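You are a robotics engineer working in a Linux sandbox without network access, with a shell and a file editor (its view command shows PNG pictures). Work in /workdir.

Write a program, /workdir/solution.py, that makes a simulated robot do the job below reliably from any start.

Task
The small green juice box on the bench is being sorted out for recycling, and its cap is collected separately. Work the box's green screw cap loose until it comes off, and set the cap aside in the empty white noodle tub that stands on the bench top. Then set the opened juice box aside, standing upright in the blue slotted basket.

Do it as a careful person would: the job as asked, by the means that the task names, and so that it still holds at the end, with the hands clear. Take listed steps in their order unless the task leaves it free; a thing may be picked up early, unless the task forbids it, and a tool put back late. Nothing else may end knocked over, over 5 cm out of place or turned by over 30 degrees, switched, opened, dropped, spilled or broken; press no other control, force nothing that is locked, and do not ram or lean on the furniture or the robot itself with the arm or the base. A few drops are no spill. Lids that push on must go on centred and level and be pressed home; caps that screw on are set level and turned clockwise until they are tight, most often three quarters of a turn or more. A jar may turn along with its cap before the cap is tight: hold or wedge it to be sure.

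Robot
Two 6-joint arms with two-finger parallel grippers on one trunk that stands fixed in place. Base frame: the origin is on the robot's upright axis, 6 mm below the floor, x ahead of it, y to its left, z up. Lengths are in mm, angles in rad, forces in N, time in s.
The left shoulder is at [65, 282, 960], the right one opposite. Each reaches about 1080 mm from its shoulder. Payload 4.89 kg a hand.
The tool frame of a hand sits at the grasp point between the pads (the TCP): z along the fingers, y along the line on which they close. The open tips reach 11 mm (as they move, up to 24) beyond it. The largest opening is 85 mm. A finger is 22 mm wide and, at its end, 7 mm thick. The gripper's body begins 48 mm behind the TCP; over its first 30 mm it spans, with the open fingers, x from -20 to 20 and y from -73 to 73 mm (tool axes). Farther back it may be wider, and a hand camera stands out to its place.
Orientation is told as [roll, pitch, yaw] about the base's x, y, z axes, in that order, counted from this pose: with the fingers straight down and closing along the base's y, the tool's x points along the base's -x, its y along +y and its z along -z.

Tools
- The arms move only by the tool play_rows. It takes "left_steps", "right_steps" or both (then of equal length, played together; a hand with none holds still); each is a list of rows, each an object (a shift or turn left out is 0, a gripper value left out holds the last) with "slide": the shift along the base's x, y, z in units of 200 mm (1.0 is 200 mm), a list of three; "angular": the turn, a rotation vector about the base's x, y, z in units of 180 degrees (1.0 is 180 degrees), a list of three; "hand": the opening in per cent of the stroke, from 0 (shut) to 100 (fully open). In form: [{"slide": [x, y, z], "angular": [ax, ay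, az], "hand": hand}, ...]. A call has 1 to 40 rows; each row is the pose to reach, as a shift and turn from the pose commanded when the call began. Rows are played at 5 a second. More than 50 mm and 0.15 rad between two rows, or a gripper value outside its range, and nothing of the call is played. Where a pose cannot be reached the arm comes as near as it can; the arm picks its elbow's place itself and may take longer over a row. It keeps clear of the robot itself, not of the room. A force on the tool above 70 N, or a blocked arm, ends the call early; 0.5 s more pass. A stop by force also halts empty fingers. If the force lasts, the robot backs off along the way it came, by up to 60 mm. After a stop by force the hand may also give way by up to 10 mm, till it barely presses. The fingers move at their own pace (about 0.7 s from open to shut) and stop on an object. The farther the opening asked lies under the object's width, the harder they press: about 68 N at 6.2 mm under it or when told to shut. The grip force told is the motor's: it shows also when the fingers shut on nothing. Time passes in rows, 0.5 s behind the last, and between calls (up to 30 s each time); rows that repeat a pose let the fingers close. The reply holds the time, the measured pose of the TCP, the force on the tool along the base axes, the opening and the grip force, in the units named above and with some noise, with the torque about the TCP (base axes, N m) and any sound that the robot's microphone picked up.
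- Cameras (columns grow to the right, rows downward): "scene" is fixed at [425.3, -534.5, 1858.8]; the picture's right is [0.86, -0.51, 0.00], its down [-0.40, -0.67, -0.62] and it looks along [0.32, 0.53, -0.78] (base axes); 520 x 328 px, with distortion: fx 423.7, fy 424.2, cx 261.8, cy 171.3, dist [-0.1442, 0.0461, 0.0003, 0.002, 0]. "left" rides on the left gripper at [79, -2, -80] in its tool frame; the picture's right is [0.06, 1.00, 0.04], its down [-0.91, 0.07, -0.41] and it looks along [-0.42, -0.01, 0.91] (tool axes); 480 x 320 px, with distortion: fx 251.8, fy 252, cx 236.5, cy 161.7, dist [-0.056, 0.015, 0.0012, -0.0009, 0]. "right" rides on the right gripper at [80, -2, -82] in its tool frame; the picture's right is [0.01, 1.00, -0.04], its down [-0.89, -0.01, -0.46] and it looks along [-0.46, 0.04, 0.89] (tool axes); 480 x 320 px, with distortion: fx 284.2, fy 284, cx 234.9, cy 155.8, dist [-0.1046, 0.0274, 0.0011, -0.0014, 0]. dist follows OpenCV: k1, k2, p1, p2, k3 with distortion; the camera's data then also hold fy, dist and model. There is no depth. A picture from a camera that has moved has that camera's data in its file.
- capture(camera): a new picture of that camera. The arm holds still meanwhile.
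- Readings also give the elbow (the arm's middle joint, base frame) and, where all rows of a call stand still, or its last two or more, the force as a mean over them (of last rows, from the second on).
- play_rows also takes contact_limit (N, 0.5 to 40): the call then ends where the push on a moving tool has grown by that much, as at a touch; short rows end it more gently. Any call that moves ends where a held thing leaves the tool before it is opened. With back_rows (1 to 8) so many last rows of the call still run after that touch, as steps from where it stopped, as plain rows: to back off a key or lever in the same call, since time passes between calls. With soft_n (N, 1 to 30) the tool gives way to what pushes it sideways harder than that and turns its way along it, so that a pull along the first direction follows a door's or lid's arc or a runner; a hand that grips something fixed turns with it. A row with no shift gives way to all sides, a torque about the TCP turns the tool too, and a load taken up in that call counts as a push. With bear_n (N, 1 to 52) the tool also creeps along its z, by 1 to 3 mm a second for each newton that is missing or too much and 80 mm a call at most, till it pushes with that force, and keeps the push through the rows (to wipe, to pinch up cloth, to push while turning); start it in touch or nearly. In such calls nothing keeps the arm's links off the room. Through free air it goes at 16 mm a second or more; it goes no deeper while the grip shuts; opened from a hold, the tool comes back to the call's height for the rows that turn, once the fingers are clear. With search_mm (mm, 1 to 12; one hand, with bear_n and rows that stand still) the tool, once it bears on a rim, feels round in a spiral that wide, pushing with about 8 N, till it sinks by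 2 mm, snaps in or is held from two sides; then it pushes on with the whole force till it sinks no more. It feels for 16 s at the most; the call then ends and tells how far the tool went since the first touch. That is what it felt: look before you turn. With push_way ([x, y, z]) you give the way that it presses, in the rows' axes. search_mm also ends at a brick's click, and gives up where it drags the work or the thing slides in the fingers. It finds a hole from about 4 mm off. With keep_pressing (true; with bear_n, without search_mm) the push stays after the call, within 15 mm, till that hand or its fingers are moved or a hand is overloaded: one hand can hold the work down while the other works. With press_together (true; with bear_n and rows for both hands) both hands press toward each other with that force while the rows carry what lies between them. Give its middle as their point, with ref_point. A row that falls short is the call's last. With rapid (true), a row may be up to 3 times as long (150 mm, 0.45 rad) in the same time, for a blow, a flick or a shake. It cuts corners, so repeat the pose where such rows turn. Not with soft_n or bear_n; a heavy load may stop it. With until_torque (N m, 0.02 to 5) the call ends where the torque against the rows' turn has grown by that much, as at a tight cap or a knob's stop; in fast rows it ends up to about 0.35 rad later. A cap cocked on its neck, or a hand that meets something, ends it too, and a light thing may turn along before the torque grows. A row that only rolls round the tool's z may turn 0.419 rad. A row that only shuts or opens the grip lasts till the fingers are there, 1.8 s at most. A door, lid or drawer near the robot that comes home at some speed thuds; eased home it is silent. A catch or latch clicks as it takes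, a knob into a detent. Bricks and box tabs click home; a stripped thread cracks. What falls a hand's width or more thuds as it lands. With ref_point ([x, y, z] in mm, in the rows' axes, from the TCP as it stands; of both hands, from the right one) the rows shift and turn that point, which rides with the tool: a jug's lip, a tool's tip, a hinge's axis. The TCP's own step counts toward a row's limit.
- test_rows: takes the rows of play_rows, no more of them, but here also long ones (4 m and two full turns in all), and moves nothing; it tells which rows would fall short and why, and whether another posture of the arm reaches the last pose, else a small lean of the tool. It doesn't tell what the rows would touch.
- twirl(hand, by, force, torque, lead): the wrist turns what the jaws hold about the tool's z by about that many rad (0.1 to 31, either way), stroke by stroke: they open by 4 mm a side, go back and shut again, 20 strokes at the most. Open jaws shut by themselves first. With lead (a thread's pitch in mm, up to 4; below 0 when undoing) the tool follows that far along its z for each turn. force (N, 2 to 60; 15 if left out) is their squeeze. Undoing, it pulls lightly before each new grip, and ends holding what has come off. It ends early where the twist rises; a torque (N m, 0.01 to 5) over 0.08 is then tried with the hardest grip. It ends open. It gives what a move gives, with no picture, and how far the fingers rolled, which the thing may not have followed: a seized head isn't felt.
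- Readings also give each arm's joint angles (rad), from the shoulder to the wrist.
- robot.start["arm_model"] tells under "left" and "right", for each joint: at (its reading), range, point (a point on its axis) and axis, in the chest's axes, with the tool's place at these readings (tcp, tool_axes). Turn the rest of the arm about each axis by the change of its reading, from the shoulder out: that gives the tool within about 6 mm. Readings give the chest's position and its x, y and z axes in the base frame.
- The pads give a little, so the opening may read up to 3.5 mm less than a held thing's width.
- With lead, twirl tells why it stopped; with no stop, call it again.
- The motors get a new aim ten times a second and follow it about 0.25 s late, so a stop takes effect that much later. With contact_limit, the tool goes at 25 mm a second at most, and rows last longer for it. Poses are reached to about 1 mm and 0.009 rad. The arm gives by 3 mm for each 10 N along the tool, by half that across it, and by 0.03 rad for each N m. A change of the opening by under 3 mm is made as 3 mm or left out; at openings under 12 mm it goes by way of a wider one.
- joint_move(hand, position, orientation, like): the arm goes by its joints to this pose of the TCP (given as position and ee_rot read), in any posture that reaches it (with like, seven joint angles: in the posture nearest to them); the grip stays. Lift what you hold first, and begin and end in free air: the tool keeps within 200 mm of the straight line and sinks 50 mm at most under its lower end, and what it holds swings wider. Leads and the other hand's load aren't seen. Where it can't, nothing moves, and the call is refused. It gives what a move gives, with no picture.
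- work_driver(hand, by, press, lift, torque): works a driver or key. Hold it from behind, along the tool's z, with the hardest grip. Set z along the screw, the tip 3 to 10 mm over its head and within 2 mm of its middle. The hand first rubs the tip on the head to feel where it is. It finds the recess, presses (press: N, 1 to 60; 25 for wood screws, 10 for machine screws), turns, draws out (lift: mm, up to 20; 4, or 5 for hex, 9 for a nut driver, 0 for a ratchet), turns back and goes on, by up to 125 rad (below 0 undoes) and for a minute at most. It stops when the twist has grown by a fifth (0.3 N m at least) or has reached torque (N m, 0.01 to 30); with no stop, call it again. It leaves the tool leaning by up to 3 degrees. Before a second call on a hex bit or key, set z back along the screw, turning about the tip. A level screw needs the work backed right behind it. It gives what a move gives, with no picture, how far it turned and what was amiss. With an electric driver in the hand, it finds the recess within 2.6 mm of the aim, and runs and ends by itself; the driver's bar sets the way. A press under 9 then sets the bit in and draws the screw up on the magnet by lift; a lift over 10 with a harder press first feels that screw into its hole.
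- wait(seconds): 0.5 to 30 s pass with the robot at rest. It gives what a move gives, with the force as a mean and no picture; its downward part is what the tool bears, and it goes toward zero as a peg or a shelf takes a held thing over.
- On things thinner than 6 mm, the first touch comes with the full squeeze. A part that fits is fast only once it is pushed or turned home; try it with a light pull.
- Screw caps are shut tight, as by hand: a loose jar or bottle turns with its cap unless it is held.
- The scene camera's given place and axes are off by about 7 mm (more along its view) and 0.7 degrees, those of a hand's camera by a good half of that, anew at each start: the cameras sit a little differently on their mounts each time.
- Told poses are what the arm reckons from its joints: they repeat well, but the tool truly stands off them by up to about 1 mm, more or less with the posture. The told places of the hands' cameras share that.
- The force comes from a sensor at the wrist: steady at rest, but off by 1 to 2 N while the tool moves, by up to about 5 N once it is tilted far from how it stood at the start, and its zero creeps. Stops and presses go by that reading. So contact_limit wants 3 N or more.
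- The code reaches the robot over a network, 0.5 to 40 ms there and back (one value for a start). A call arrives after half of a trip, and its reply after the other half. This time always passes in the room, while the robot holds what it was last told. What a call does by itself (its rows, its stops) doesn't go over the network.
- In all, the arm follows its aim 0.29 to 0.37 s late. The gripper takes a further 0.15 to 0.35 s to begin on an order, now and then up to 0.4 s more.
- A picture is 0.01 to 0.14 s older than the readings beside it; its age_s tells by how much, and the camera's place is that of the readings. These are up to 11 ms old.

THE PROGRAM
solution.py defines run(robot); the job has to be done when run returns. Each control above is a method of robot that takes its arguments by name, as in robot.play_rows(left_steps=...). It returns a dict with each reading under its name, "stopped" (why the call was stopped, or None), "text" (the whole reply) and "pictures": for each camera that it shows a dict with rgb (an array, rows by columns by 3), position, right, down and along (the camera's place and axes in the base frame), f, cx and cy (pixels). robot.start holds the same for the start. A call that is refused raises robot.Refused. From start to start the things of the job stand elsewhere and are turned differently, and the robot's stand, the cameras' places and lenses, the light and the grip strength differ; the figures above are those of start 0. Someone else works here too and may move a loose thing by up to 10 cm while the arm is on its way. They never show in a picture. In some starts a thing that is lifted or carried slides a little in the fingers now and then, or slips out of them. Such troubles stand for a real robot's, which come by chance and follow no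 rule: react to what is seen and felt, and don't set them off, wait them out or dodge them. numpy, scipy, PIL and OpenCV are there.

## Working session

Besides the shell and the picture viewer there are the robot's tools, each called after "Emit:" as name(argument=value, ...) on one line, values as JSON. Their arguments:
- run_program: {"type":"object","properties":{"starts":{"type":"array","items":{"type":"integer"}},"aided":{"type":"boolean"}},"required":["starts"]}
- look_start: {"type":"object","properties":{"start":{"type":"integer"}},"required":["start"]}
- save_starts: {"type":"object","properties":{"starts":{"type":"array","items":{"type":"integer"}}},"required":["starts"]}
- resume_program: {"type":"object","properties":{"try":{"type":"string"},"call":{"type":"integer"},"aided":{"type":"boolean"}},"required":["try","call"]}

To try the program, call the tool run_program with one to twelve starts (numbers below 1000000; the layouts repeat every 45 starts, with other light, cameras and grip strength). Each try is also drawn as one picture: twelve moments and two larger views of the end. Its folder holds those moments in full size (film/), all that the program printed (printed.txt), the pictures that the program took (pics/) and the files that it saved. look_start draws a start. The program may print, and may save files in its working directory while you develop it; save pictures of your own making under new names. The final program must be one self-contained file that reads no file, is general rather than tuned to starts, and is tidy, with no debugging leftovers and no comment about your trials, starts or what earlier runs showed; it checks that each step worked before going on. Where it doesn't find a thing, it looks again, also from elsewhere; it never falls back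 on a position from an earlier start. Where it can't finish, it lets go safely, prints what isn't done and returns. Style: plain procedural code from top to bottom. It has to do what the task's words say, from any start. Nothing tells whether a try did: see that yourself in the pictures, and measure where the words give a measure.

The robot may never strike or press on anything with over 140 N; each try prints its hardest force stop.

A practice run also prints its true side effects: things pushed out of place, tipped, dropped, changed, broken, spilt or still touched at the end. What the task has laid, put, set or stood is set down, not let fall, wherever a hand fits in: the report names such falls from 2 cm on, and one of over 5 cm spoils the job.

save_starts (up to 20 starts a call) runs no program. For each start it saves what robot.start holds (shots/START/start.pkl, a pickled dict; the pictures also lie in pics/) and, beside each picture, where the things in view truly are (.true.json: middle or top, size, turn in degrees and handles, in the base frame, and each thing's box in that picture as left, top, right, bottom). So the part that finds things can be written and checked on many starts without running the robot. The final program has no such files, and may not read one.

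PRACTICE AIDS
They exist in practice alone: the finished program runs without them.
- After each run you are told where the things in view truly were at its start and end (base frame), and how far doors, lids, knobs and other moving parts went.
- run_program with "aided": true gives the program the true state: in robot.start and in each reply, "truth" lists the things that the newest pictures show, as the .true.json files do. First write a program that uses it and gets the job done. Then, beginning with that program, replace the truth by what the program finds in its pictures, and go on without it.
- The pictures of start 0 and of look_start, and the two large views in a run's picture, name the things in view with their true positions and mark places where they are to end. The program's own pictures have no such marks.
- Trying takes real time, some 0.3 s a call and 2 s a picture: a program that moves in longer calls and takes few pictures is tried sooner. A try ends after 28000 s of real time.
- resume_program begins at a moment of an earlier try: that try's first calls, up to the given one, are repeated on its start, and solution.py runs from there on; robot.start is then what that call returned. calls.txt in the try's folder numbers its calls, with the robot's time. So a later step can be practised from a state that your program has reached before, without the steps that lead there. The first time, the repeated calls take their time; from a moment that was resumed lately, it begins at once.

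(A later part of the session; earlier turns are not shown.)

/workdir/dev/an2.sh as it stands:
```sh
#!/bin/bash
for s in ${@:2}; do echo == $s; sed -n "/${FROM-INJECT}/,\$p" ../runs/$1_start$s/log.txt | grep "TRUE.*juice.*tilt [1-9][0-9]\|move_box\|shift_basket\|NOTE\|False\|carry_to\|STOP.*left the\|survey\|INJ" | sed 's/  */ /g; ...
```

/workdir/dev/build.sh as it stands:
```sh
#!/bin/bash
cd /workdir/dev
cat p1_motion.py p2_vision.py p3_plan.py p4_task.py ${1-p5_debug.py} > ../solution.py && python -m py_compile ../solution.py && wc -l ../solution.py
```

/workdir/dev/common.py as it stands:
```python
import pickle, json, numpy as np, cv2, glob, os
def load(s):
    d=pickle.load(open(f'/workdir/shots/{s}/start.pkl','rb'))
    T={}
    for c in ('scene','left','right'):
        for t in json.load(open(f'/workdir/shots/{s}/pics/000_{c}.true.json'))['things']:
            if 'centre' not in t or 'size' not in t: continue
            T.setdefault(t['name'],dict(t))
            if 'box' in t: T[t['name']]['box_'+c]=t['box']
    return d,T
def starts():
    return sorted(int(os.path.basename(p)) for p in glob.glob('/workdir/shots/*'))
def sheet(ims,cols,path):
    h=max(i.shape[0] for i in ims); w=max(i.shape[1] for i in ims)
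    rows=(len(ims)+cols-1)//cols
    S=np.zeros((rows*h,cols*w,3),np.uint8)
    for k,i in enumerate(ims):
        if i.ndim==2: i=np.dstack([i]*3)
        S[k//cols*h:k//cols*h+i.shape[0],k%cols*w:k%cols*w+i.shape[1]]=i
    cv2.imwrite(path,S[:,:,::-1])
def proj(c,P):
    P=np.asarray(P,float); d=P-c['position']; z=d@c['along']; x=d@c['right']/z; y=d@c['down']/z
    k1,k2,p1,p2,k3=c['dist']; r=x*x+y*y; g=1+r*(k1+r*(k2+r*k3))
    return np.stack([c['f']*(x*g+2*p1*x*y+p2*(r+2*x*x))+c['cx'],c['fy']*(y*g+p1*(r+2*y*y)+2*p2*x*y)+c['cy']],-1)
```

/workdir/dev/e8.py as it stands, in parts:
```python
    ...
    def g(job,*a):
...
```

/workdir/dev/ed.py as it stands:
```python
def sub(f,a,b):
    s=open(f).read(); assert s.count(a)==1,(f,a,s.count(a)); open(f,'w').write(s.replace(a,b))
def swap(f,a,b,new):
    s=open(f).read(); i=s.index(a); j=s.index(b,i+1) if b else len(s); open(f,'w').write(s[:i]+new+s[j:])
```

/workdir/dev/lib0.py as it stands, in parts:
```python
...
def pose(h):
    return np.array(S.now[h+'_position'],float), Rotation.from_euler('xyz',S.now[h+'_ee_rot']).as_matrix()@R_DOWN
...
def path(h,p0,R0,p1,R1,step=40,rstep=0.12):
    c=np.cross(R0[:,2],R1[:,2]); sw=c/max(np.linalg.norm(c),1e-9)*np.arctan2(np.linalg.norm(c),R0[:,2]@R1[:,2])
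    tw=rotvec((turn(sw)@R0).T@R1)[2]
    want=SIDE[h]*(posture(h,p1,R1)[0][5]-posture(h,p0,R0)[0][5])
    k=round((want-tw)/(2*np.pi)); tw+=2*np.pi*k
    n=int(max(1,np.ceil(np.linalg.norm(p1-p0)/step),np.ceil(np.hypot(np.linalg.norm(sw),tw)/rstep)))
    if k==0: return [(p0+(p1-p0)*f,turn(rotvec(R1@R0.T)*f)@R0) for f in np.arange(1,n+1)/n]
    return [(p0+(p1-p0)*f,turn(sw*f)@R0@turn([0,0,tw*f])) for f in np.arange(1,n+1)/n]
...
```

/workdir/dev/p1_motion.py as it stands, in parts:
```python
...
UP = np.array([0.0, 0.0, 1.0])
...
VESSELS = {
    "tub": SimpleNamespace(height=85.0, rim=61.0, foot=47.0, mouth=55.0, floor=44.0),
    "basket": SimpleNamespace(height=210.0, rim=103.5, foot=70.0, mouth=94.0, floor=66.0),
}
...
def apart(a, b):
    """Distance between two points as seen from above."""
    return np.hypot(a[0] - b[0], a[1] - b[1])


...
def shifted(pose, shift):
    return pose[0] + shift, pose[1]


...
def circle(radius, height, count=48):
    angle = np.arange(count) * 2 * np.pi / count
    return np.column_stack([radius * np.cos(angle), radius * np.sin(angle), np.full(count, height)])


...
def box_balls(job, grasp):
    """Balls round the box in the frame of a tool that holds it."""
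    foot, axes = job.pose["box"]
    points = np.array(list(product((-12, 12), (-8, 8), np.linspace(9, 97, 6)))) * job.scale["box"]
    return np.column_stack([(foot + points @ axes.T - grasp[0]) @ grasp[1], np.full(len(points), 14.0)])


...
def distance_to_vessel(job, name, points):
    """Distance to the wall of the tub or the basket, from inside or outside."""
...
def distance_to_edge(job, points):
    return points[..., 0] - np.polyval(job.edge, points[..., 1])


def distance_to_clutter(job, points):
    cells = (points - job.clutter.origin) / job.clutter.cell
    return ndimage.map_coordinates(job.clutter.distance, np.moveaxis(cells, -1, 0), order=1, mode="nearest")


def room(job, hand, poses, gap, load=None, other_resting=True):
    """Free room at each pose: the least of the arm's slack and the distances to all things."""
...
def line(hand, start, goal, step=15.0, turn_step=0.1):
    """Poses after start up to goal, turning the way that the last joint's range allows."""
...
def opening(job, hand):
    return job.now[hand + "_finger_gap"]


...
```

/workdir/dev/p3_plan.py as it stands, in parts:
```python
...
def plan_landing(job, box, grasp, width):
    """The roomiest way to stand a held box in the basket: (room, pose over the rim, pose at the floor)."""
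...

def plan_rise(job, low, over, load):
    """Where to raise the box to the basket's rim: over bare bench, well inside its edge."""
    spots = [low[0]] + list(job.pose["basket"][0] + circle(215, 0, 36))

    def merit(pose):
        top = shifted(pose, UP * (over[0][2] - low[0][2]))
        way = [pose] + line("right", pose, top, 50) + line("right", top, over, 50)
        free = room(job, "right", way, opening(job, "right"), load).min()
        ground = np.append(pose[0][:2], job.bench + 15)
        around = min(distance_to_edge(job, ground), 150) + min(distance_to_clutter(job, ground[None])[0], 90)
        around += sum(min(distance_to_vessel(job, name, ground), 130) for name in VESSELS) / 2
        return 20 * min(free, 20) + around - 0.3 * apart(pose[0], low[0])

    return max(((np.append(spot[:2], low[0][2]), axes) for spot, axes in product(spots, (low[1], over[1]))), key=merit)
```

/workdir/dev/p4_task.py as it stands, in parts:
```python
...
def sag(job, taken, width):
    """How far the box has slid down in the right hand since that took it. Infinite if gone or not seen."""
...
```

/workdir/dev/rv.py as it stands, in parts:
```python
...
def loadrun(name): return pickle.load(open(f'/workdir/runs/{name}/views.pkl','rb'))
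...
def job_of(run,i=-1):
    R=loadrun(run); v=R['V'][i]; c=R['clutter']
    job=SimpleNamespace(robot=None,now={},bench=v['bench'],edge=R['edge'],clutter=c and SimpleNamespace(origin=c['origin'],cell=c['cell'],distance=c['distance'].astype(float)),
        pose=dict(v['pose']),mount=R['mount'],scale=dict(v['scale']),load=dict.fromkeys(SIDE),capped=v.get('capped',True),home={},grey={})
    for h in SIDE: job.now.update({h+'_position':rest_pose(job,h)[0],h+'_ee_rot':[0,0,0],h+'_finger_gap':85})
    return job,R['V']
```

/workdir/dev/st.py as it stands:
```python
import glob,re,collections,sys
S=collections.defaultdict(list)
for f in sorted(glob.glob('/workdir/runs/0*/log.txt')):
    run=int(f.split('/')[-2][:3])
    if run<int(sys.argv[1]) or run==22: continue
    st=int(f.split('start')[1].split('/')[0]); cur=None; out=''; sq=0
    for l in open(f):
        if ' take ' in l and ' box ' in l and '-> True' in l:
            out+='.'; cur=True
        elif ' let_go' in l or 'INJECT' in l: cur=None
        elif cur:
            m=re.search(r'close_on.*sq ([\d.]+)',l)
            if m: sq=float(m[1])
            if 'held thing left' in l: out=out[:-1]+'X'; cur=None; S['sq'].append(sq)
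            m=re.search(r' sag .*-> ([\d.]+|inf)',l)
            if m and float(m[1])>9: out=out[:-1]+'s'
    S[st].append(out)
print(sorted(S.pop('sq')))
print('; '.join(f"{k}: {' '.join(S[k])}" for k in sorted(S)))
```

```bash
cd /workdir/dev && for s in 7 33; do sed -n '/INJECT/,$p' ../runs/032_start$s/log.txt | grep -v travel | sed 's/  */ /g' | cut -c1-170 | head -14; done; for s in 1 2 11 21 22 29; do echo == $s; sed -n '/INJECT/,/stow_box/p' ../runs/032_start$s/log.txt | grep "TRUE.*lid\|find_thing.*cap\|close_on\|False" | sed 's/  */ /g' | cut -c1-130 | head -4; done
```

```text
INJECT cap 4 9 [765.7 232.8 922.6]
 NOTE #81 heard thud, thud
 137s #82 let_go left 35 <[ 765.9 232.5 1002.6] az149 ln0 x-88> -> None | at [ 765.9 232.6 1003.3] gap 85.2 sq 0.0 F [-0.5, 0.4, -0.5]
 142s #85 locate cap -> False
 TRUE v15 juice box [823.0, 151.0, 818.0] z[759.0, 877.0] yaw -81.0 tilt 0
 145s #91 find_thing -> [] cap[v15,v16] all [(0.34, 56), (0.28, 119), (0.28, 62), (0.18, 87)]
 150s #97 find_thing -> [] cap[v17,v18] all []
 150s #97 survey [cap] -> False
 178s #121 find_thing -> [] cap[v19,v20,v21,v22,v23,v24] all [(0.71, 4), (0.34, 121), (0.19, 68), (0.14, 95)]
 221s #153 find_thing -> [] cap[v19,v20,v21,v22,v23,v24,v25,v26,v27,v28,v29,v30] all [(0.33, 236), (0.16, 112), (0.16, 111), (0.11, 136)]
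221s #153 free_hands -> True
221s #153 restore_basket -> True
INJECT cap 3 10 [784.9 307.8 919.2]
 124s #82 let_go left 35 <[784.9 308.1 999.3] az-102 ln0 x-81> -> None | at [784.6 307.7 999. ] gap 85.3 sq 0.0 F [0.2, 0.1, 0.7]
 129s #85 locate cap -> False
 TRUE v15 juice box [798.0, 225.0, 815.0] z[756.0, 874.0] yaw -30.0 tilt 0
 TRUE v15 noodle tub [763.0, 432.0, 799.0] z[756.0, 842.0] yaw -46.0 tilt 0
 TRUE v15 lid [772.0, 375.0, 770.0] z[750.0, 789.0] yaw 8.0 tilt 91
 133s #91 find_thing -> [] cap[v15,v16] all [(0.34, 99), (0.33, 107), (0.25, 81), (0.23, 111)]
 145s #101 find_thing -> [] cap[v17,v18] all []
 145s #101 survey [cap] -> False
 176s #129 find_thing -> [] cap[v19,v20,v21,v22,v23,v24] all [(0.25, 50), (0.25, 50), (0.22, 42), (0.21, 81)]
 219s #161 find_thing -> [] cap[v19,v20,v21,v22,v23,v24,v25,v26,v27,v28,v29,v30] all [(0.25, 82), (0.23, 94), (0.23, 94), (0.21, 197)]
219s #161 free_hands -> True
219s #161 restore_basket -> True
== 1
 TRUE v12 lid [716.0, 187.0, 769.0] z[763.0, 774.0] yaw 58.0 tilt 180
 109s #70 find_thing -> [] cap[v12,v13] all []
 121s #78 find_thing -> [] cap[v14,v15] all []
 152s #104 find_thing -> [fit<[715.7 186.3 762.3] az0 ln0 x0> s0.988 sup0.73 n123] cap[v16,v17,v18,v19,v20,v21] all [(0.73, 123), 
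== 2
 TRUE v12 lid [829.0, 97.0, 760.0] z[754.0, 765.0] yaw 47.0 tilt 0
 108s #70 find_thing -> [fit<[829.7 95.5 753.5] az0 ln0 x-0> s0.995 sup0.97 n66] cap[v12,v13] all [(0.97, 66), (0.26, 98), (0.17, 
 112s #76 find_thing -> [fit<[829.7 95.9 752.5] az0 ln0 x-0> s0.996 sup0.94 n83] cap[v14,v15] all [(0.94, 83), (0.38, 58), (0.35, 
 120s #81 find_thing -> [fit<[829.4 97.8 752.5] az0 ln0 x-0> s0.996 sup1.00 n48] cap[v16] all [(1.0, 48)]
== 11
 144s #91 find_thing -> [fit<[733.4 213.3 754.8] az0 ln0 x0> s0.997 sup0.82 n101] cap[v15,v16] all [(0.82, 101), (0.26, 115), (0.2
 144s #91 take left cap <[733.9 211.2 781.5] az103 ln10 x103> 27.0 18 60 -> False
 151s #95 still_there cap left -> False
 151s #96 find_thing -> [fit<[816.2 171.5 754.8] az0 ln0 x0> s0.997 sup0.67 n27] cap[v17] all [(0.74, 15), (0.67, 27), (0.66, 15),
== 21
 TRUE v15 lid [777.0, 263.0, 773.0] z[767.0, 778.0] yaw 83.0 tilt 180
 139s #91 find_thing -> [fit<[777.9 262.2 768.4] az0 ln0 x-0> s0.997 sup0.93 n105] cap[v15,v16] all [(0.93, 105), (0.2, 91), (0.19
 146s #96 find_thing -> [fit<[777.4 264.6 768.4] az0 ln0 x-0> s0.997 sup0.93 n62] cap[v17] all [(0.93, 62), (0.19, 41), (0.18, 34)
 152s #99 close_on left 26.9 22 -> True | at [776.3 269.3 793.6] gap 26.5 sq 36.0 F [-0.3, 0.0, 1.7]
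== 22
 141s #91 find_thing -> [fit<[795.5 313.2 766.6] az0 ln0 x-0> s0.996 sup0.91 n98] cap[v15,v16] all [(0.91, 98), (0.33, 79), (0.23,
 150s #96 find_thing -> [fit<[796.5 314. 766.6] az0 ln0 x-0> s0.996 sup0.94 n61] cap[v17] all [(0.94, 61), (0.22, 52), (0.19, 36),
 155s #99 close_on left 26.8 22 -> True | at [798.6 317.7 794.9] gap 26.7 sq 28.0 F [0.4, -0.7, -0.3]
 TRUE v18 lid [704.0, 536.0, 913.0] z[902.0, 924.0] yaw -177.0 tilt 160
== 29
 TRUE v15 lid [826.0, 198.0, 772.0] z[767.0, 778.0] yaw 61.0 tilt 180
 157s #97 find_thing -> [fit<[826.9 197.8 767. ] az0 ln0 x-0> s0.995 sup0.94 n90] cap[v15,v16] all [(0.94, 90)]
 161s #103 find_thing -> [fit<[826.4 198. 766.9] az0 ln0 x0> s0.998 sup0.92 n89] cap[v17,v18] all [(0.92, 89)]
 165s #106 find_thing -> [fit<[825.8 197.5 766.9] az0 ln0 x-0> s0.998 sup0.98 n58] cap[v19] all [(0.98, 58), (0.98, 58), (0.33, 57
```

```bash
cd /workdir/dev && ./build.sh && awk 'length>120{print FILENAME": "FNR": "length}' p1_motion.py p2_vision.py p3_plan.py p4_task.py
```

```text
1622 ../solution.py
```

Emit:
run_program(starts=[450,451,452,453,454,455,456,457,458,459,460,461], aided=true)

```text
start 450: the program ran to its end; ended at 218 s after 134 calls; force stops 0; side effects: none; picture: runs/033_start450/film.png
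truly, at the start (base frame, mm): juice box middle [828.0, 204.0, 825.0], turned -68.0 degrees; noodle tub middle [746.0, 314.0, 809.0], turned -121.0 degrees; lid middle [828.0, 204.0, 882.0], turned -68.0 degrees; waste basket middle [937.0, -97.0, 871.0], turned 5.0 degrees
truly, at the end (base frame, mm): juice box middle [957.0, -87.0, 829.0], turned -64.0 degrees; noodle tub middle [746.0, 314.0, 809.0], turned -121.0 degrees; lid middle [746.0, 314.0, 775.0], turned -53.0 degrees

start 451: the program ran to its end; ended at 218 s after 149 calls; force stops 0; side effects: none; picture: runs/033_start451/film.png
truly, at the start (base frame, mm): juice box middle [771.0, 48.0, 822.0], turned 123.0 degrees; noodle tub middle [782.0, 409.0, 806.0], turned -36.0 degrees; blue waste basket top [912.0, -129.0, 767.0], turned -1.0 degrees; waste basket middle [912.0, -129.0, 869.0], turned -1.0 degrees; lid middle [771.0, 48.0, 879.0], turned 123.0 degrees; paper ball middle [1017.0, -233.0, 783.0], turned -49.0 degrees
truly, at the end (base frame, mm): juice box middle [934.0, -136.0, 826.0], turned 164.0 degrees; noodle tub middle [782.0, 409.0, 806.0], turned -36.0 degrees; lid middle [784.0, 409.0, 773.0], turned 145.0 degrees

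start 452: the program ran to its end; ended at 211 s after 143 calls; force stops 0; side effects: none; picture: runs/033_start452/film.png
truly, at the start (base frame, mm): juice box middle [747.0, -23.0, 813.0], turned -131.0 degrees; noodle tub middle [860.0, 170.0, 797.0], turned 81.0 degrees; blue waste basket top [894.0, -217.0, 758.0], turned 9.0 degrees; lid middle [747.0, -23.0, 870.0], turned -131.0 degrees; waste basket middle [894.0, -217.0, 859.0], turned 9.0 degrees
truly, at the end (base frame, mm): juice box middle [916.0, -211.0, 817.0], turned -161.0 degrees; noodle tub middle [861.0, 170.0, 797.0], turned 81.0 degrees; blue waste basket top [894.0, -217.0, 758.0], turned 9.0 degrees

start 453: the program ran to its end; ended at 176 s after 112 calls; force stops 0; side effects: none; picture: runs/033_start453/film.png
truly, at the start (base frame, mm): juice box middle [714.0, 206.0, 817.0], turned -117.0 degrees; noodle tub middle [740.0, 397.0, 800.0], turned -4.0 degrees; lid middle [714.0, 206.0, 874.0], turned -117.0 degrees; waste basket middle [957.0, -54.0, 863.0], turned 3.0 degrees
truly, at the end (base frame, mm): juice box middle [971.0, -46.0, 821.0], turned -153.0 degrees; noodle tub middle [740.0, 397.0, 800.0], turned -4.0 degrees; lid middle [742.0, 398.0, 767.0], turned -104.0 degrees

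start 454: the program ran to its end; ended at 247 s after 167 calls; force stops 0; side effects: none; picture: runs/033_start454/film.png
truly, at the start (base frame, mm): juice box middle [840.0, 291.0, 819.0], turned -1.0 degrees; noodle tub middle [726.0, 274.0, 803.0], turned -116.0 degrees; blue waste basket top [898.0, -46.0, 764.0], turned -12.0 degrees; lid middle [840.0, 291.0, 876.0], turned -1.0 degrees; waste basket middle [898.0, -46.0, 865.0], turned -12.0 degrees; green basket's bag middle [998.0, 554.0, 899.0]
truly, at the end (base frame, mm): juice box middle [917.0, -34.0, 823.0], turned 29.0 degrees; noodle tub middle [726.0, 274.0, 803.0], turned -116.0 degrees; lid middle [726.0, 274.0, 770.0], turned 45.0 degrees

start 455: the program ran to its end; ended at 415 s after 273 calls; force stops 0; side effects: none; picture: runs/033_start455/film.png
truly, at the start (base frame, mm): juice box middle [855.0, 81.0, 812.0], turned 84.0 degrees; noodle tub middle [799.0, 510.0, 796.0], turned -159.0 degrees; blue waste basket top [956.0, -69.0, 757.0], turned 13.0 degrees; lid middle [855.0, 81.0, 869.0], turned 84.0 degrees
truly, at the end (base frame, mm): juice box middle [976.0, -59.0, 816.0], turned -64.0 degrees; noodle tub middle [799.0, 510.0, 796.0], turned -159.0 degrees; lid middle [801.0, 510.0, 762.0], turned 114.0 degrees

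start 456: the program ran to its end; ended at 346 s after 263 calls; force stops 0; side effects: none; picture: runs/033_start456/film.png
truly, at the start (base frame, mm): juice box middle [798.0, 283.0, 824.0], turned -12.0 degrees; noodle tub middle [851.0, 546.0, 808.0], turned -165.0 degrees; blue waste basket top [934.0, 0.0, 769.0], turned 0.0 degrees; lid middle [798.0, 283.0, 881.0], turned -12.0 degrees
truly, at the end (base frame, mm): juice box middle [948.0, 10.0, 828.0], turned -59.0 degrees; noodle tub middle [851.0, 546.0, 808.0], turned -165.0 degrees; blue waste basket top [934.0, 0.0, 769.0], turned 0.0 degrees

start 457: the program ran to its end; ended at 198 s after 134 calls; force stops 0; side effects: none; picture: runs/033_start457/film.png
truly, at the start (base frame, mm): juice box middle [828.0, 143.0, 818.0], turned -106.0 degrees; noodle tub middle [719.0, 298.0, 802.0], turned 124.0 degrees; waste basket middle [883.0, -109.0, 864.0], turned -4.0 degrees; lid middle [828.0, 143.0, 875.0], turned -106.0 degrees; green basket's bag middle [1000.0, 487.0, 898.0]; green basket's bag drawstring middle [1007.0, 492.0, 901.0]; waste basket middle [1001.0, 486.0, 864.0], turned 0.0 degrees
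truly, at the end (base frame, mm): juice box middle [906.0, -114.0, 822.0], turned -105.0 degrees; noodle tub middle [719.0, 298.0, 802.0], turned 124.0 degrees; lid middle [721.0, 296.0, 769.0], turned -77.0 degrees

start 458: the program ran to its end; ended at 211 s after 136 calls; force stops 0; side effects: none; picture: runs/033_start458/film.png
truly, at the start (base frame, mm): juice box middle [724.0, -61.0, 827.0], turned -60.0 degrees; noodle tub middle [792.0, 287.0, 810.0], turned 63.0 degrees; blue waste basket top [879.0, -120.0, 771.0], turned -7.0 degrees; lid middle [724.0, -61.0, 884.0], turned -60.0 degrees; waste basket middle [879.0, -120.0, 873.0], turned -7.0 degrees; paper ball middle [977.0, -268.0, 786.0], turned -41.0 degrees
truly, at the end (base frame, mm): juice box middle [901.0, -125.0, 831.0], turned -15.0 degrees; noodle tub middle [793.0, 287.0, 810.0], turned 63.0 degrees; lid middle [794.0, 289.0, 777.0], turned -48.0 degrees

start 459: the program ran to its end; ended at 274 s after 195 calls; force stops 0; side effects: none; picture: runs/033_start459/film.png
truly, at the start (base frame, mm): juice box middle [741.0, -65.0, 826.0], turned -30.0 degrees; noodle tub middle [847.0, 370.0, 809.0], turned -76.0 degrees; blue waste basket top [868.0, -138.0, 770.0], turned 1.0 degrees; lid middle [741.0, -65.0, 883.0], turned -30.0 degrees; waste basket middle [868.0, -138.0, 872.0], turned 1.0 degrees
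truly, at the end (base frame, mm): juice box middle [890.0, -145.0, 830.0], turned -16.0 degrees; noodle tub middle [847.0, 369.0, 809.0], turned -76.0 degrees; blue waste basket top [868.0, -138.0, 770.0], turned 1.0 degrees; lid middle [848.0, 371.0, 776.0], turned 23.0 degrees

start 460: the program ran to its end; ended at 256 s after 175 calls; force stops 0; side effects: none; picture: runs/033_start460/film.png
truly, at the start (base frame, mm): juice box middle [835.0, 224.0, 816.0], turned 99.0 degrees; noodle tub middle [782.0, 439.0, 800.0], turned -47.0 degrees; blue waste basket top [912.0, -55.0, 761.0], turned 2.0 degrees; lid middle [835.0, 224.0, 873.0], turned 99.0 degrees; waste basket middle [912.0, -55.0, 862.0], turned 2.0 degrees
truly, at the end (base frame, mm): juice box middle [932.0, -44.0, 820.0], turned 29.0 degrees; noodle tub middle [782.0, 439.0, 800.0], turned -47.0 degrees; blue waste basket top [912.0, -55.0, 761.0], turned 2.0 degrees; lid middle [781.0, 439.0, 766.0], turned 59.0 degrees

start 461: the program ran to its end; ended at 444 s after 305 calls; force stops 0; side effects: paper ball was pushed out of place; picture: runs/033_start461/film.png
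truly, at the start (base frame, mm): juice box middle [867.0, 292.0, 813.0], turned 179.0 degrees; noodle tub middle [711.0, 282.0, 797.0], turned 97.0 degrees; blue waste basket top [864.0, -128.0, 758.0], turned 16.0 degrees; waste basket middle [864.0, -128.0, 860.0], turned 16.0 degrees; lid middle [867.0, 292.0, 870.0], turned 179.0 degrees; paper ball middle [937.0, 39.0, 777.0], turned -84.0 degrees
truly, at the end (base frame, mm): juice box middle [885.0, -133.0, 817.0], turned 165.0 degrees; noodle tub middle [711.0, 282.0, 797.0], turned 97.0 degrees; blue waste basket top [864.0, -128.0, 758.0], turned 16.0 degrees; lid middle [711.0, 280.0, 764.0], turned -134.0 degrees
```

```bash
cd /workdir/dev && FROM=open_box N=30 ./an2.sh 033 461 455 456; cat > t5.py <<'EOF'
from rv import *
V=loadrun(sys.argv[1])['V']; seen=[]
for i,v in enumerate(V):
    for t in v['truth'] or []:
        if t['name']==sys.argv[2] and not any(np.linalg.norm(np.array(t['centre'])-s)<4 for s in seen): seen.append(np.array(t['centre'])); print(i,t['centre'])
EOF
python t5.py 033_start461 'paper ball'; python st.py 33
```

```text
== 461
 37s #36 move_box left <[868. 290.7 889.4] az0 ln0 x-179> 27.2 60 <[826.4 175. 754.3] az0 ln0 x48> -> None
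 62s #55 move_box left <[867.4 292.8 889.4] az0 ln0 x-179> 27.2 60 <[826.4 175. 754.3] az0 ln0 x47> -> None
 192s #130 carry_to_basket 36.6 -> False
 195s #135 travel right <[ 825.6 86.7 1088.4] az49 ln22 x49> -> False | at [ 825.4 86.5 1078.7] gap 30.4 sq 0.1 F [0.6, 0.2, -0.8]
 STOP #137  in row 10 (right hand): the held thing left the tool
 NOTE #137 heard thud
 TRUE v27 juice box [906.0, 47.0, 773.0] z[754.0, 792.0] yaw -107.0 tilt 90
 215s #158 move_box left <[903.4 50.1 785.3] az-17 ln15 x163> 46.9 60 <[878.5 100. 772.4] az180 ln90 x-90> -> None
 TRUE v34 juice box [819.0, 101.0, 773.0] z[754.0, 792.0] yaw 90.0 tilt 90
 267s #188 move_box left <[822.1 101.2 785.3] az-0 ln20 x180> 47.1 60 <[691.6 25. 754.3] az0 ln0 x20> -> None
 STOP #200  in row 11 (left hand): the held thing left the tool
 TRUE v37 juice box [830.0, 100.0, 773.0] z[754.0, 792.0] yaw 87.0 tilt 90
 311s #217 move_box left <[833.2 100.2 785.3] az-3 ln30 x177> 47.3 60 <[844.9 75. 754.3] az0 ln0 x0> -> None
 376s #253 carry_to_basket 36.7 -> False
 406s #282 carry_to_basket 36.6 -> True
== 455
 149s #93 carry_to_basket 47.3 -> False
 181s #122 carry_to_basket 47.2 -> False
 219s #156 carry_to_basket 37.0 -> False
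 222s #161 travel right <[ 793.1 67.7 1086.5] az89 ln22 x90> -> False | at [ 792.6 68.2 1055. ] gap 29.1 sq 0.1 F [-0.8, -0.6, 0.0]
 STOP #163  in row 9 (right hand): the held thing left the tool
 NOTE #163 heard thud
 TRUE v34 juice box [876.0, 96.0, 771.0] z[752.0, 791.0] yaw 113.0 tilt 90
 250s #186 move_box left <[874.8 94.1 783.7] az0 ln0 x-157> 47.6 60 <[899.5 75. 768.6] az180 ln90 x-90> -> None
 TRUE v41 juice box [843.0, 75.0, 771.0] z[752.0, 791.0] yaw -90.0 tilt 90
 310s #216 move_box left <[846.9 73.8 783.7] az-0 ln20 x180> 48.1 60 <[767.5 25. 752.7] az0 ln0 x20> -> None
 378s #252 carry_to_basket 47.2 -> True
== 456
 38s #36 move_box left <[799. 283.2 901.2] az0 ln0 x180> 27.0 60 <[802.6 225. 765.7] az0 ln0 x-37> -> None
 STOP #46  in row 3 (left hand): the held thing left the tool
 65s #55 move_box left <[798.4 283.2 901.8] az0 ln0 x180> 27.0 60 <[802.6 225. 765.7] az0 ln0 x-37> -> None
 STOP #65  in row 3 (left hand): the held thing left the tool
 90s #74 move_box left <[798.4 282.6 902.7] az0 ln0 x179> 26.9 60 <[802.6 225. 765.7] az0 ln0 x-38> -> None
 223s #151 carry_to_basket 47.2 -> False
 225s #153 travel right <[769. 140.2 885.8] az54 ln22 x53> -> False | at [769.2 140.7 887.1] gap 38.5 sq 0.4 F [0.1, -0.5, 2.1]
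 STOP #155  in row 5 (right hand): the held thing left the tool
 251s #179 carry_to_basket 47.0 -> False
 254s #184 travel right <[ 778.8 168.7 1099.2] az57 ln22 x57> -> False | at [778.2 169.2 972.6] gap 40.3 sq 0.1 F [-0.6, -0.4, 0.0]
 STOP #186  in row 5 (right hand): the held thing left the tool
 280s #210 carry_to_basket 47.1 -> False
 283s #215 travel right <[ 779.6 168.9 1100.2] az57 ln22 x58> -> False | at [779.8 168.6 983.8] gap 40.3 sq 0.0 F [-0.2, -1.0, -0.5]
 STOP #217  in row 5 (right hand): the held thing left the tool
 309s #242 carry_to_basket 47.3 -> True
0 [937.0, 39.0, 777.0]
5 [1006.0, -202.0, 774.0]
14 [1146.0, -26.0, 777.0]
[22.3, 22.9, 23.2, 29.6, 29.7, 30.1, 30.6, 31.5, 31.9, 35.2, 35.8, 41.1]
450: ..; 451: s.; 452: ss; 453: .; 454: .s.; 455: ssX...; 456: XX.XXX.; 457: .s; 458: ..; 459: XXX.; 460: .X..; 461: ..X.X.s.
```

```bash
cd /workdir/dev && cat > t7.py <<'EOF'
import glob,re,numpy as np
np.set_printoptions(suppress=True,precision=0)
for f in sorted(glob.glob('/workdir/runs/0*/log.txt')):
    at=None
    L=open(f).read().split('\n')
    for i,l in enumerate(L):
        m=re.search(r'travel right <.*?az(-?\d+) ln(\d+).*False \| at \[(.*?)\] gap ([\d.]+)',l)
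        if m and 'held thing left' in L[i+1] and int(m[2])<35: at=np.array(m[3].split(),float); az=int(m[1]); gap=m[4]
        m=re.search(r'TRUE v\d+ juice box \[(.*?)\] z\[(\d+).*tilt (\d+)',l)
        if m and at is not None:
            p=np.array(eval(m[1])); d=(p-at)[:2]; c,s=np.cos(np.radians(az)),np.sin(np.radians(az))
            print(f.split('/')[-2],'h',round(at[2]-int(m[2])-92),'gap',gap,'d',d,'in hand axes',np.array([c*d[0]+s*d[1],-s*d[0]+c*d[1]]),'tilt',m[3]); at=None
EOF
python t7.py
```

```text
011_start0 h 191 gap 42.8 d [ 10. -80.] in hand axes [-25. -77.] tilt 90
011_start3 h 102 gap 32.3 d [-11.  30.] in hand axes [ 4. 32.] tilt 0
016_start0 h 243 gap 30.4 d [-7. 28.] in hand axes [-8. 28.] tilt 0
017_start0 h 202 gap 40.8 d [47. 64.] in hand axes [ 74. -26.] tilt 90
017_start15 h 82 gap 27.9 d [-9. -1.] in hand axes [-9. -0.] tilt 0
017_start17 h 266 gap 29.6 d [ 7. 36.] in hand axes [-3. 36.] tilt 0
017_start19 h 246 gap 29.6 d [ 89. -12.] in hand axes [ 26. -86.] tilt 90
018_start30 h 126 gap 39.2 d [19. 15.] in hand axes [22. -9.] tilt 0
021_start58 h 120 gap 29.7 d [ 1. -0.] in hand axes [ 0. -1.] tilt 0
025_start5 h 166 gap 41.1 d [  1. -83.] in hand axes [  2. -83.] tilt 91
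025_start5 h 210 gap 39.6 d [70. 60.] in hand axes [69. 61.] tilt 90
026_start9 h 119 gap 30.4 d [2. 2.] in hand axes [ 3. -0.] tilt 0
027_start18 h 132 gap 29.1 d [ 1. -0.] in hand axes [ 1. -1.] tilt 0
027_start18 h 117 gap 30.1 d [-0. -1.] in hand axes [-0. -1.] tilt 0
027_start18 h 161 gap 30.4 d [-13.  80.] in hand axes [ 0. 81.] tilt 90
033_start455 h 211 gap 29.1 d [83. 28.] in hand axes [ 29. -83.] tilt 90
033_start456 h 30 gap 38.5 d [10. 28.] in hand axes [29.  9.] tilt 0
033_start456 h 116 gap 40.3 d [2. 1.] in hand axes [ 2. -1.] tilt 0
033_start456 h 127 gap 40.3 d [0. 1.] in hand axes [1. 1.] tilt 0
033_start459 h 110 gap 29.5 d [3. 0.] in hand axes [3. 0.] tilt 0
033_start461 h 233 gap 30.4 d [ 81. -40.] in hand axes [ 23. -87.] tilt 90
```

```bash
cd /workdir/dev && cat > t8.py <<'EOF'
from rv import *
import os,re
def rise2(job, low, over, load):
    spots = [low[0]] + [spot for radius in (215, 260) for spot in job.pose["basket"][0] + circle(radius, 0, 48)]
    def merit(pose):
        top = shifted(pose, UP * (over[0][2] - low[0][2]))
        way = [pose] + line("right", pose, top, 50) + line("right", top, over, 50)
        free = room(job, "right", way, opening(job, "right"), load).min()
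        ground = np.append(pose[0][:2], job.bench + 15)
        around = 2*min(distance_to_edge(job, ground), 115) + min(distance_to_clutter(job, ground[None])[0], 160)
        around += sum(min(distance_to_vessel(job, name, ground), 150) for name in VESSELS) / 2
        return 20 * min(free, 20) + around - 0.1 * apart(pose[0], low[0])- 0.1 * apart(pose[0], over[0])
    return max(((np.append(spot[:2], low[0][2]), axes) for spot, axes in product(spots, (low[1], over[1]))), key=merit)
done=set()
for d in sorted(glob.glob('/workdir/runs/0[23]*'))[::-1]:
    run=os.path.basename(d); s=int(run.split('start')[1])%45
    if s in done or not os.path.exists(d+'/views.pkl'): continue
    m=re.search(r'carry_to_basket.*\n.*sag.*\n\s*TRUE v(\d+)',open(d+'/log.txt').read())
    if not m: continue
    try: job,V=job_of(run,int(m[1]))
    except Exception: continue
    done.add(s); low=V[int(m[1])]['tool']; taken=shifted(low,-UP*30); w=V[int(m[1])]['gap']+1; job.now['right_finger_gap']=w
    over=plan_landing(job,job.pose['box'],taken,w)[1]; load=box_balls(job,taken); out=[]
    for f in (plan_rise,rise2):
        p=f(job,low,over,load)[0]; g=np.append(p[:2],job.bench+15)
        out.append(np.round([distance_to_edge(job,g),distance_to_clutter(job,g[None])[0],distance_to_vessel(job,'tub',g),distance_to_vessel(job,'basket',g),apart(p,low[0])]).astype(int))
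    print(s,*out)
EOF
python t8.py
```

```text
11 [190  94 177 143  88] [121 153 175 143 134]
10 [169 149 261 144  94] [118 180 241 189  97]
9 [146 193 259 144  48] [137 201 264 144  41]
8 [140 188 174 144  15] [140 188 174 144  15]
7 [198  91 173 144  33] [119 171 204 144 121]
6 [ 97 216 365 143  90] [110 199 349 143  73]
5 [113 156 368 142  36] [ 99 174 380 142  47]
4 [149 138  98 143  48] [124 160 105 143  75]
3 [119 148 265 144 143] [113 157 272 144 146]
2 [158 147 141 144  76] [125 179 166 144  43]
1 [134 116 301 144  36] [112 136 316 144  12]
0 [112 203 201 144 133] [120 194 197 144 127]
29 [136 135 351 136   0] [121 151 354 143  16]
22 [107 232 357 144 117] [121 213 345 144 102]
21 [121 148 360 144 100] [107 165 373 144 117]
27 [168 150  95 144  12] [113 199 129 144  61]
24 [126 209 294 144 123] [151 182 282 144 109]
20 [ 67 277 126 144  64] [ 67 277 126 144  64]
18 [124 154 367 144  60] [109 170 381 144  78]
12 [166  92 269 144  46] [110 152 305 144  25]
14 [167 174 396 143  73] [167 174 396 143  73]
32 [109 218 249 143  39] [116 210 242 143  45]
28 [159 137 227 144  79] [132 159 184 189  62]
15 [154 198 294 144 154] [126 193 259 189 112]
23 [114 189 154 144  52] [121 181 151 144  43]
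16 [136 194 136 144  76] [122 209 145 144  94]
13 [137 161  67 143  34] [119 179  66 143  16]
31 [166  71 473 142 374] [160 115 517 187 416]
26 [113 183 103 142  24] [121 174  95 142  15]
```

```bash
cd /workdir/dev && cat > e10.py <<'EOF'
from ed import *
swap('p3_plan.py','def plan_rise(',None,'''def plan_rise(job, low, over, load):
    """Where to raise the box to the basket's rim: over bare bench, away from its edge and from other things."""
    spots = [low[0], *(job.pose["basket"][0] + np.vstack([circle(215, 0), circle(260, 0)]))]

    def merit(pose):
        top = shifted(pose, UP * (over[0][2] - low[0][2]))
        way = [pose] + line("right", pose, top, 50) + line("right", top, over, 50)
        free = room(job, "right", way, opening(job, "right"), load).min()
        ground = np.append(pose[0][:2], job.bench + 15)
        around = 2 * min(distance_to_edge(job, ground), 125) + min(distance_to_clutter(job, ground[None])[0], 160)
        around += sum(min(distance_to_vessel(job, name, ground), 150) for name in VESSELS) / 2
        return 20 * min(free, 20) + around - 0.1 * apart(pose[0], low[0]) - 0.2 * apart(pose[0], over[0])

    poses = [(np.append(spot[:2], low[0][2]), axes) for spot, axes in product(spots, (low[1], over[1]))]
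    return max(poses, key=merit)
''')
EOF
python e10.py; sed -n '/37s #36 move_box/,/62s #55/p' ../runs/033_start461/log.txt | cut -c1-170 | head -20; ./build.sh
```

```text
    37s #36 move_box left <[868.  290.7 889.4] az0 ln0 x-179> 27.2 60 <[826.4 175.  754.3] az0 ln0 x48> -> None
      37s #36 take left box <[868.  290.7 889.4] az0 ln0 x-179> 27.2 18 60 -> True
        37s #36 travel left <[868.  290.7 949.4] az0 ln0 x-179> -> True | at [867.7 290.7 949.7] gap 85.0 sq 0.1 F [-0.1, 0.1, 0.5]
        43s #38 still_there box left -> True
          43s #39 find_thing  -> [fit<[867.2 292.8 752.7] az0 ln0 x-2> s1.006 sup0.91 n145] box[v10] all [(0.91, 145), (0.91, 145), (0.45, 157), (0.45, 157)]
        43s #39 seize left <[867.3 292.8 889.4] az0 ln0 x-179> 27.2 18 60 -> True
          46s #41 approach left <[867.3 292.8 889.4] az0 ln0 x-179> -> True | at [867.3 293.  889.5] gap 45.2 sq 0.1 F [0.0, 0.8, 0.2]
          49s #42 close_on left 27.2 22 -> True | at [867.3 292.9 889.5] gap 26.9 sq 31.5 F [-0.2, 0.5, 0.0]
      55s #46 let_go left 45.2 <[867.4 292.8 965.2] az162 ln0 x-179> -> None | at [867.3 293.  965.1] gap 85.0 sq 0.1 F [-0.3, 0.3, 0.2]
    59s #49 locate box (left,right) -> True
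      59s #49 travel left <[863.3 264.7 955.7] az0 ln0 x171> -> True | at [863.5 264.3 955.6] gap 85.0 sq 0.1 F [-0.1, 0.2, 0.0]
      TRUE v11 juice box [867.0, 292.0, 813.0] z[754.0, 872.0] yaw 178.0 tilt 0
      TRUE v11 lid [867.0, 292.0, 870.0] z[865.0, 876.0] yaw 178.0 tilt 0
      61s #52 travel left <[875.1 339.7 955.7] az0 ln0 x171> -> True | at [875.  340.1 956. ] gap 85.0 sq 0.0 F [0.1, 0.1, -0.1]
      62s #55 find_thing  -> [fit<[867.4 292.8 752.4] az0 ln0 x-3> s1.007 sup0.90 n290] box[v11,v12] all [(0.9, 290), (0.9, 290), (0.52, 301), (0.52, 301)]
1623 ../solution.py
```

Emit:
run_program(starts=[462,463,464,465,466,467,468,469,470,471,472,473], aided=true)

```text
start 462: the program ran to its end; ended at 216 s after 135 calls; force stops 0; side effects: none; picture: runs/034_start462/film.png
truly, at the start (base frame, mm): juice box middle [747.0, 11.0, 812.0], turned -162.0 degrees; noodle tub middle [795.0, 423.0, 796.0], turned 72.0 degrees; lid middle [747.0, 11.0, 869.0], turned -162.0 degrees; waste basket middle [868.0, -95.0, 858.0], turned -6.0 degrees; paper ball middle [904.0, 110.0, 773.0], turned -41.0 degrees
truly, at the end (base frame, mm): juice box middle [887.0, -85.0, 816.0], turned -153.0 degrees; noodle tub middle [795.0, 423.0, 796.0], turned 72.0 degrees; lid middle [796.0, 422.0, 762.0], turned -117.0 degrees

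start 463: the program ran to its end; ended at 304 s after 198 calls; force stops 0; side effects: none; picture: runs/034_start463/film.png
truly, at the start (base frame, mm): juice box middle [1042.0, -98.0, 814.0], turned -93.0 degrees; noodle tub middle [742.0, 224.0, 798.0], turned 20.0 degrees
truly, at the end (base frame, mm): juice box middle [917.0, -134.0, 818.0], turned 164.0 degrees; noodle tub middle [742.0, 224.0, 798.0], turned 20.0 degrees; lid middle [742.0, 224.0, 765.0], turned -166.0 degrees

start 464: the program ran to its end; ended at 217 s after 137 calls; force stops 0; side effects: none; picture: runs/034_start464/film.png
truly, at the start (base frame, mm): juice box middle [823.0, 206.0, 811.0], turned -143.0 degrees; noodle tub middle [724.0, 580.0, 795.0], turned -28.0 degrees; lid middle [823.0, 206.0, 868.0], turned -143.0 degrees; waste basket middle [879.0, -48.0, 858.0], turned -1.0 degrees; paper ball middle [924.0, 256.0, 776.0], turned -107.0 degrees
truly, at the end (base frame, mm): juice box middle [898.0, -37.0, 815.0], turned -150.0 degrees; noodle tub middle [724.0, 580.0, 795.0], turned -28.0 degrees; blue waste basket top [879.0, -48.0, 756.0], turned -1.0 degrees; lid middle [725.0, 580.0, 762.0], turned -91.0 degrees

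start 465: the program ran to its end; ended at 186 s after 114 calls; force stops 0; side effects: none; picture: runs/034_start465/film.png
truly, at the start (base frame, mm): juice box middle [690.0, 141.0, 811.0], turned 5.0 degrees; noodle tub middle [839.0, 394.0, 795.0], turned -68.0 degrees; blue waste basket top [886.0, -151.0, 756.0], turned 10.0 degrees; lid middle [690.0, 141.0, 868.0], turned 5.0 degrees; waste basket middle [886.0, -151.0, 857.0], turned 10.0 degrees
truly, at the end (base frame, mm): juice box middle [907.0, -157.0, 815.0], turned -17.0 degrees; noodle tub middle [839.0, 394.0, 795.0], turned -68.0 degrees; blue waste basket top [886.0, -151.0, 756.0], turned 10.0 degrees; lid middle [840.0, 394.0, 761.0], turned 23.0 degrees

start 466: the program ran to its end; ended at 513 s after 288 calls; force stops 0; side effects: none; picture: runs/034_start466/film.png
truly, at the start (base frame, mm): juice box middle [867.0, 162.0, 823.0], turned 44.0 degrees; noodle tub middle [690.0, 354.0, 807.0], turned 88.0 degrees; blue waste basket top [881.0, 13.0, 768.0], turned 14.0 degrees; waste basket middle [881.0, 13.0, 869.0], turned 14.0 degrees; lid middle [867.0, 162.0, 880.0], turned 44.0 degrees; paper ball middle [951.0, -111.0, 785.0], turned -47.0 degrees
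truly, at the end (base frame, mm): juice box middle [766.0, 175.0, 823.0], turned -5.0 degrees; noodle tub middle [690.0, 354.0, 807.0], turned 88.0 degrees; blue waste basket top [884.0, 14.0, 768.0], turned 20.0 degrees
Not done: laying the cap in the tub, standing the box in the basket

start 467: the program ran to its end; ended at 267 s after 175 calls; force stops 0; side effects: none; picture: runs/034_start467/film.png
truly, at the start (base frame, mm): juice box middle [833.0, 59.0, 824.0], turned 137.0 degrees; noodle tub middle [849.0, 190.0, 808.0], turned 34.0 degrees; blue waste basket top [847.0, -149.0, 769.0], turned 2.0 degrees; waste basket middle [847.0, -149.0, 870.0], turned 2.0 degrees; lid middle [833.0, 59.0, 881.0], turned 137.0 degrees
truly, at the end (base frame, mm): juice box middle [869.0, -157.0, 828.0], turned 164.0 degrees; noodle tub middle [849.0, 190.0, 808.0], turned 34.0 degrees; blue waste basket top [847.0, -149.0, 769.0], turned 2.0 degrees; waste basket middle [847.0, -149.0, 870.0], turned 2.0 degrees

start 468: the program ran to its end; ended at 219 s after 136 calls; force stops 0; side effects: none; picture: runs/034_start468/film.png
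truly, at the start (base frame, mm): juice box middle [1024.0, 213.0, 823.0], turned -155.0 degrees; noodle tub middle [765.0, 599.0, 806.0], turned 49.0 degrees; blue waste basket top [869.0, 21.0, 767.0], turned 11.0 degrees; waste basket middle [869.0, 21.0, 869.0], turned 11.0 degrees
truly, at the end (base frame, mm): juice box middle [892.0, 23.0, 827.0], turned -174.0 degrees; noodle tub middle [766.0, 599.0, 806.0], turned 49.0 degrees

start 469: the program ran to its end; ended at 511 s after 331 calls; force stops 0; side effects: none; picture: runs/034_start469/film.png
truly, at the start (base frame, mm): juice box middle [697.0, 213.0, 818.0], turned 39.0 degrees; noodle tub middle [855.0, 479.0, 802.0], turned -90.0 degrees; blue waste basket top [865.0, -110.0, 763.0], turned -16.0 degrees; lid middle [697.0, 213.0, 875.0], turned 39.0 degrees; waste basket middle [865.0, -110.0, 864.0], turned -16.0 degrees
truly, at the end (base frame, mm): juice box middle [888.0, -115.0, 822.0], turned -104.0 degrees; noodle tub middle [855.0, 480.0, 802.0], turned -90.0 degrees; blue waste basket top [865.0, -110.0, 763.0], turned -16.0 degrees

start 470: the program ran to its end; ended at 216 s after 137 calls; force stops 0; side effects: none; picture: runs/034_start470/film.png
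truly, at the start (base frame, mm): juice box middle [735.0, 165.0, 816.0], turned -152.0 degrees; noodle tub middle [731.0, 268.0, 800.0], turned 76.0 degrees; blue waste basket top [861.0, -6.0, 761.0], turned 0.0 degrees; lid middle [735.0, 165.0, 873.0], turned -152.0 degrees; waste basket middle [861.0, -6.0, 863.0], turned 0.0 degrees
truly, at the end (base frame, mm): juice box middle [861.0, -7.0, 820.0], turned 121.0 degrees; noodle tub middle [731.0, 268.0, 800.0], turned 76.0 degrees; lid middle [732.0, 267.0, 767.0], turned -117.0 degrees

start 471: the program ran to its end; ended at 217 s after 138 calls; force stops 0; side effects: none; picture: runs/034_start471/film.png
truly, at the start (base frame, mm): juice box middle [825.0, 249.0, 826.0], turned -101.0 degrees; noodle tub middle [760.0, 539.0, 810.0], turned 77.0 degrees; lid middle [825.0, 249.0, 883.0], turned -101.0 degrees; waste basket middle [891.0, -32.0, 872.0], turned -4.0 degrees
truly, at the end (base frame, mm): juice box middle [911.0, -20.0, 830.0], turned -150.0 degrees; noodle tub middle [761.0, 539.0, 810.0], turned 77.0 degrees; light switch rocker middle [436.0, -751.0, 1200.0], turned to 7.0 degrees (shut -7.0, open 7.0); lid middle [761.0, 540.0, 777.0], turned -109.0 degrees
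truly, parts that move: light switch rocker turns from -7 (shut) to 7 (open) degrees: 7 at the start, 7 to 7 on the way, 7 at the end

start 472: the program ran to its end; ended at 217 s after 134 calls; force stops 0; side effects: none; picture: runs/034_start472/film.png
truly, at the start (base frame, mm): juice box middle [715.0, 242.0, 826.0], turned 40.0 degrees; noodle tub middle [703.0, 533.0, 810.0], turned -144.0 degrees; blue waste basket top [930.0, -6.0, 771.0], turned 21.0 degrees; lid middle [715.0, 242.0, 883.0], turned 40.0 degrees; waste basket middle [930.0, -6.0, 872.0], turned 21.0 degrees; green basket's bag middle [1008.0, 587.0, 906.0]; green basket's bag drawstring middle [1014.0, 592.0, 908.0]
truly, at the end (base frame, mm): juice box middle [949.0, 5.0, 830.0], turned 30.0 degrees; noodle tub middle [703.0, 533.0, 810.0], turned -144.0 degrees; lid middle [704.0, 532.0, 776.0], turned 85.0 degrees

start 473: the program ran to its end; ended at 212 s after 139 calls; force stops 0; side effects: none; picture: runs/034_start473/film.png
truly, at the start (base frame, mm): juice box middle [931.0, 88.0, 822.0], turned -67.0 degrees; noodle tub middle [750.0, 295.0, 806.0], turned 65.0 degrees; lid middle [931.0, 88.0, 879.0], turned -67.0 degrees; waste basket middle [947.0, -66.0, 868.0], turned 16.0 degrees
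truly, at the end (base frame, mm): juice box middle [966.0, -56.0, 826.0], turned -63.0 degrees; noodle tub middle [750.0, 295.0, 806.0], turned 65.0 degrees; lid middle [751.0, 294.0, 773.0], turned -38.0 degrees
```

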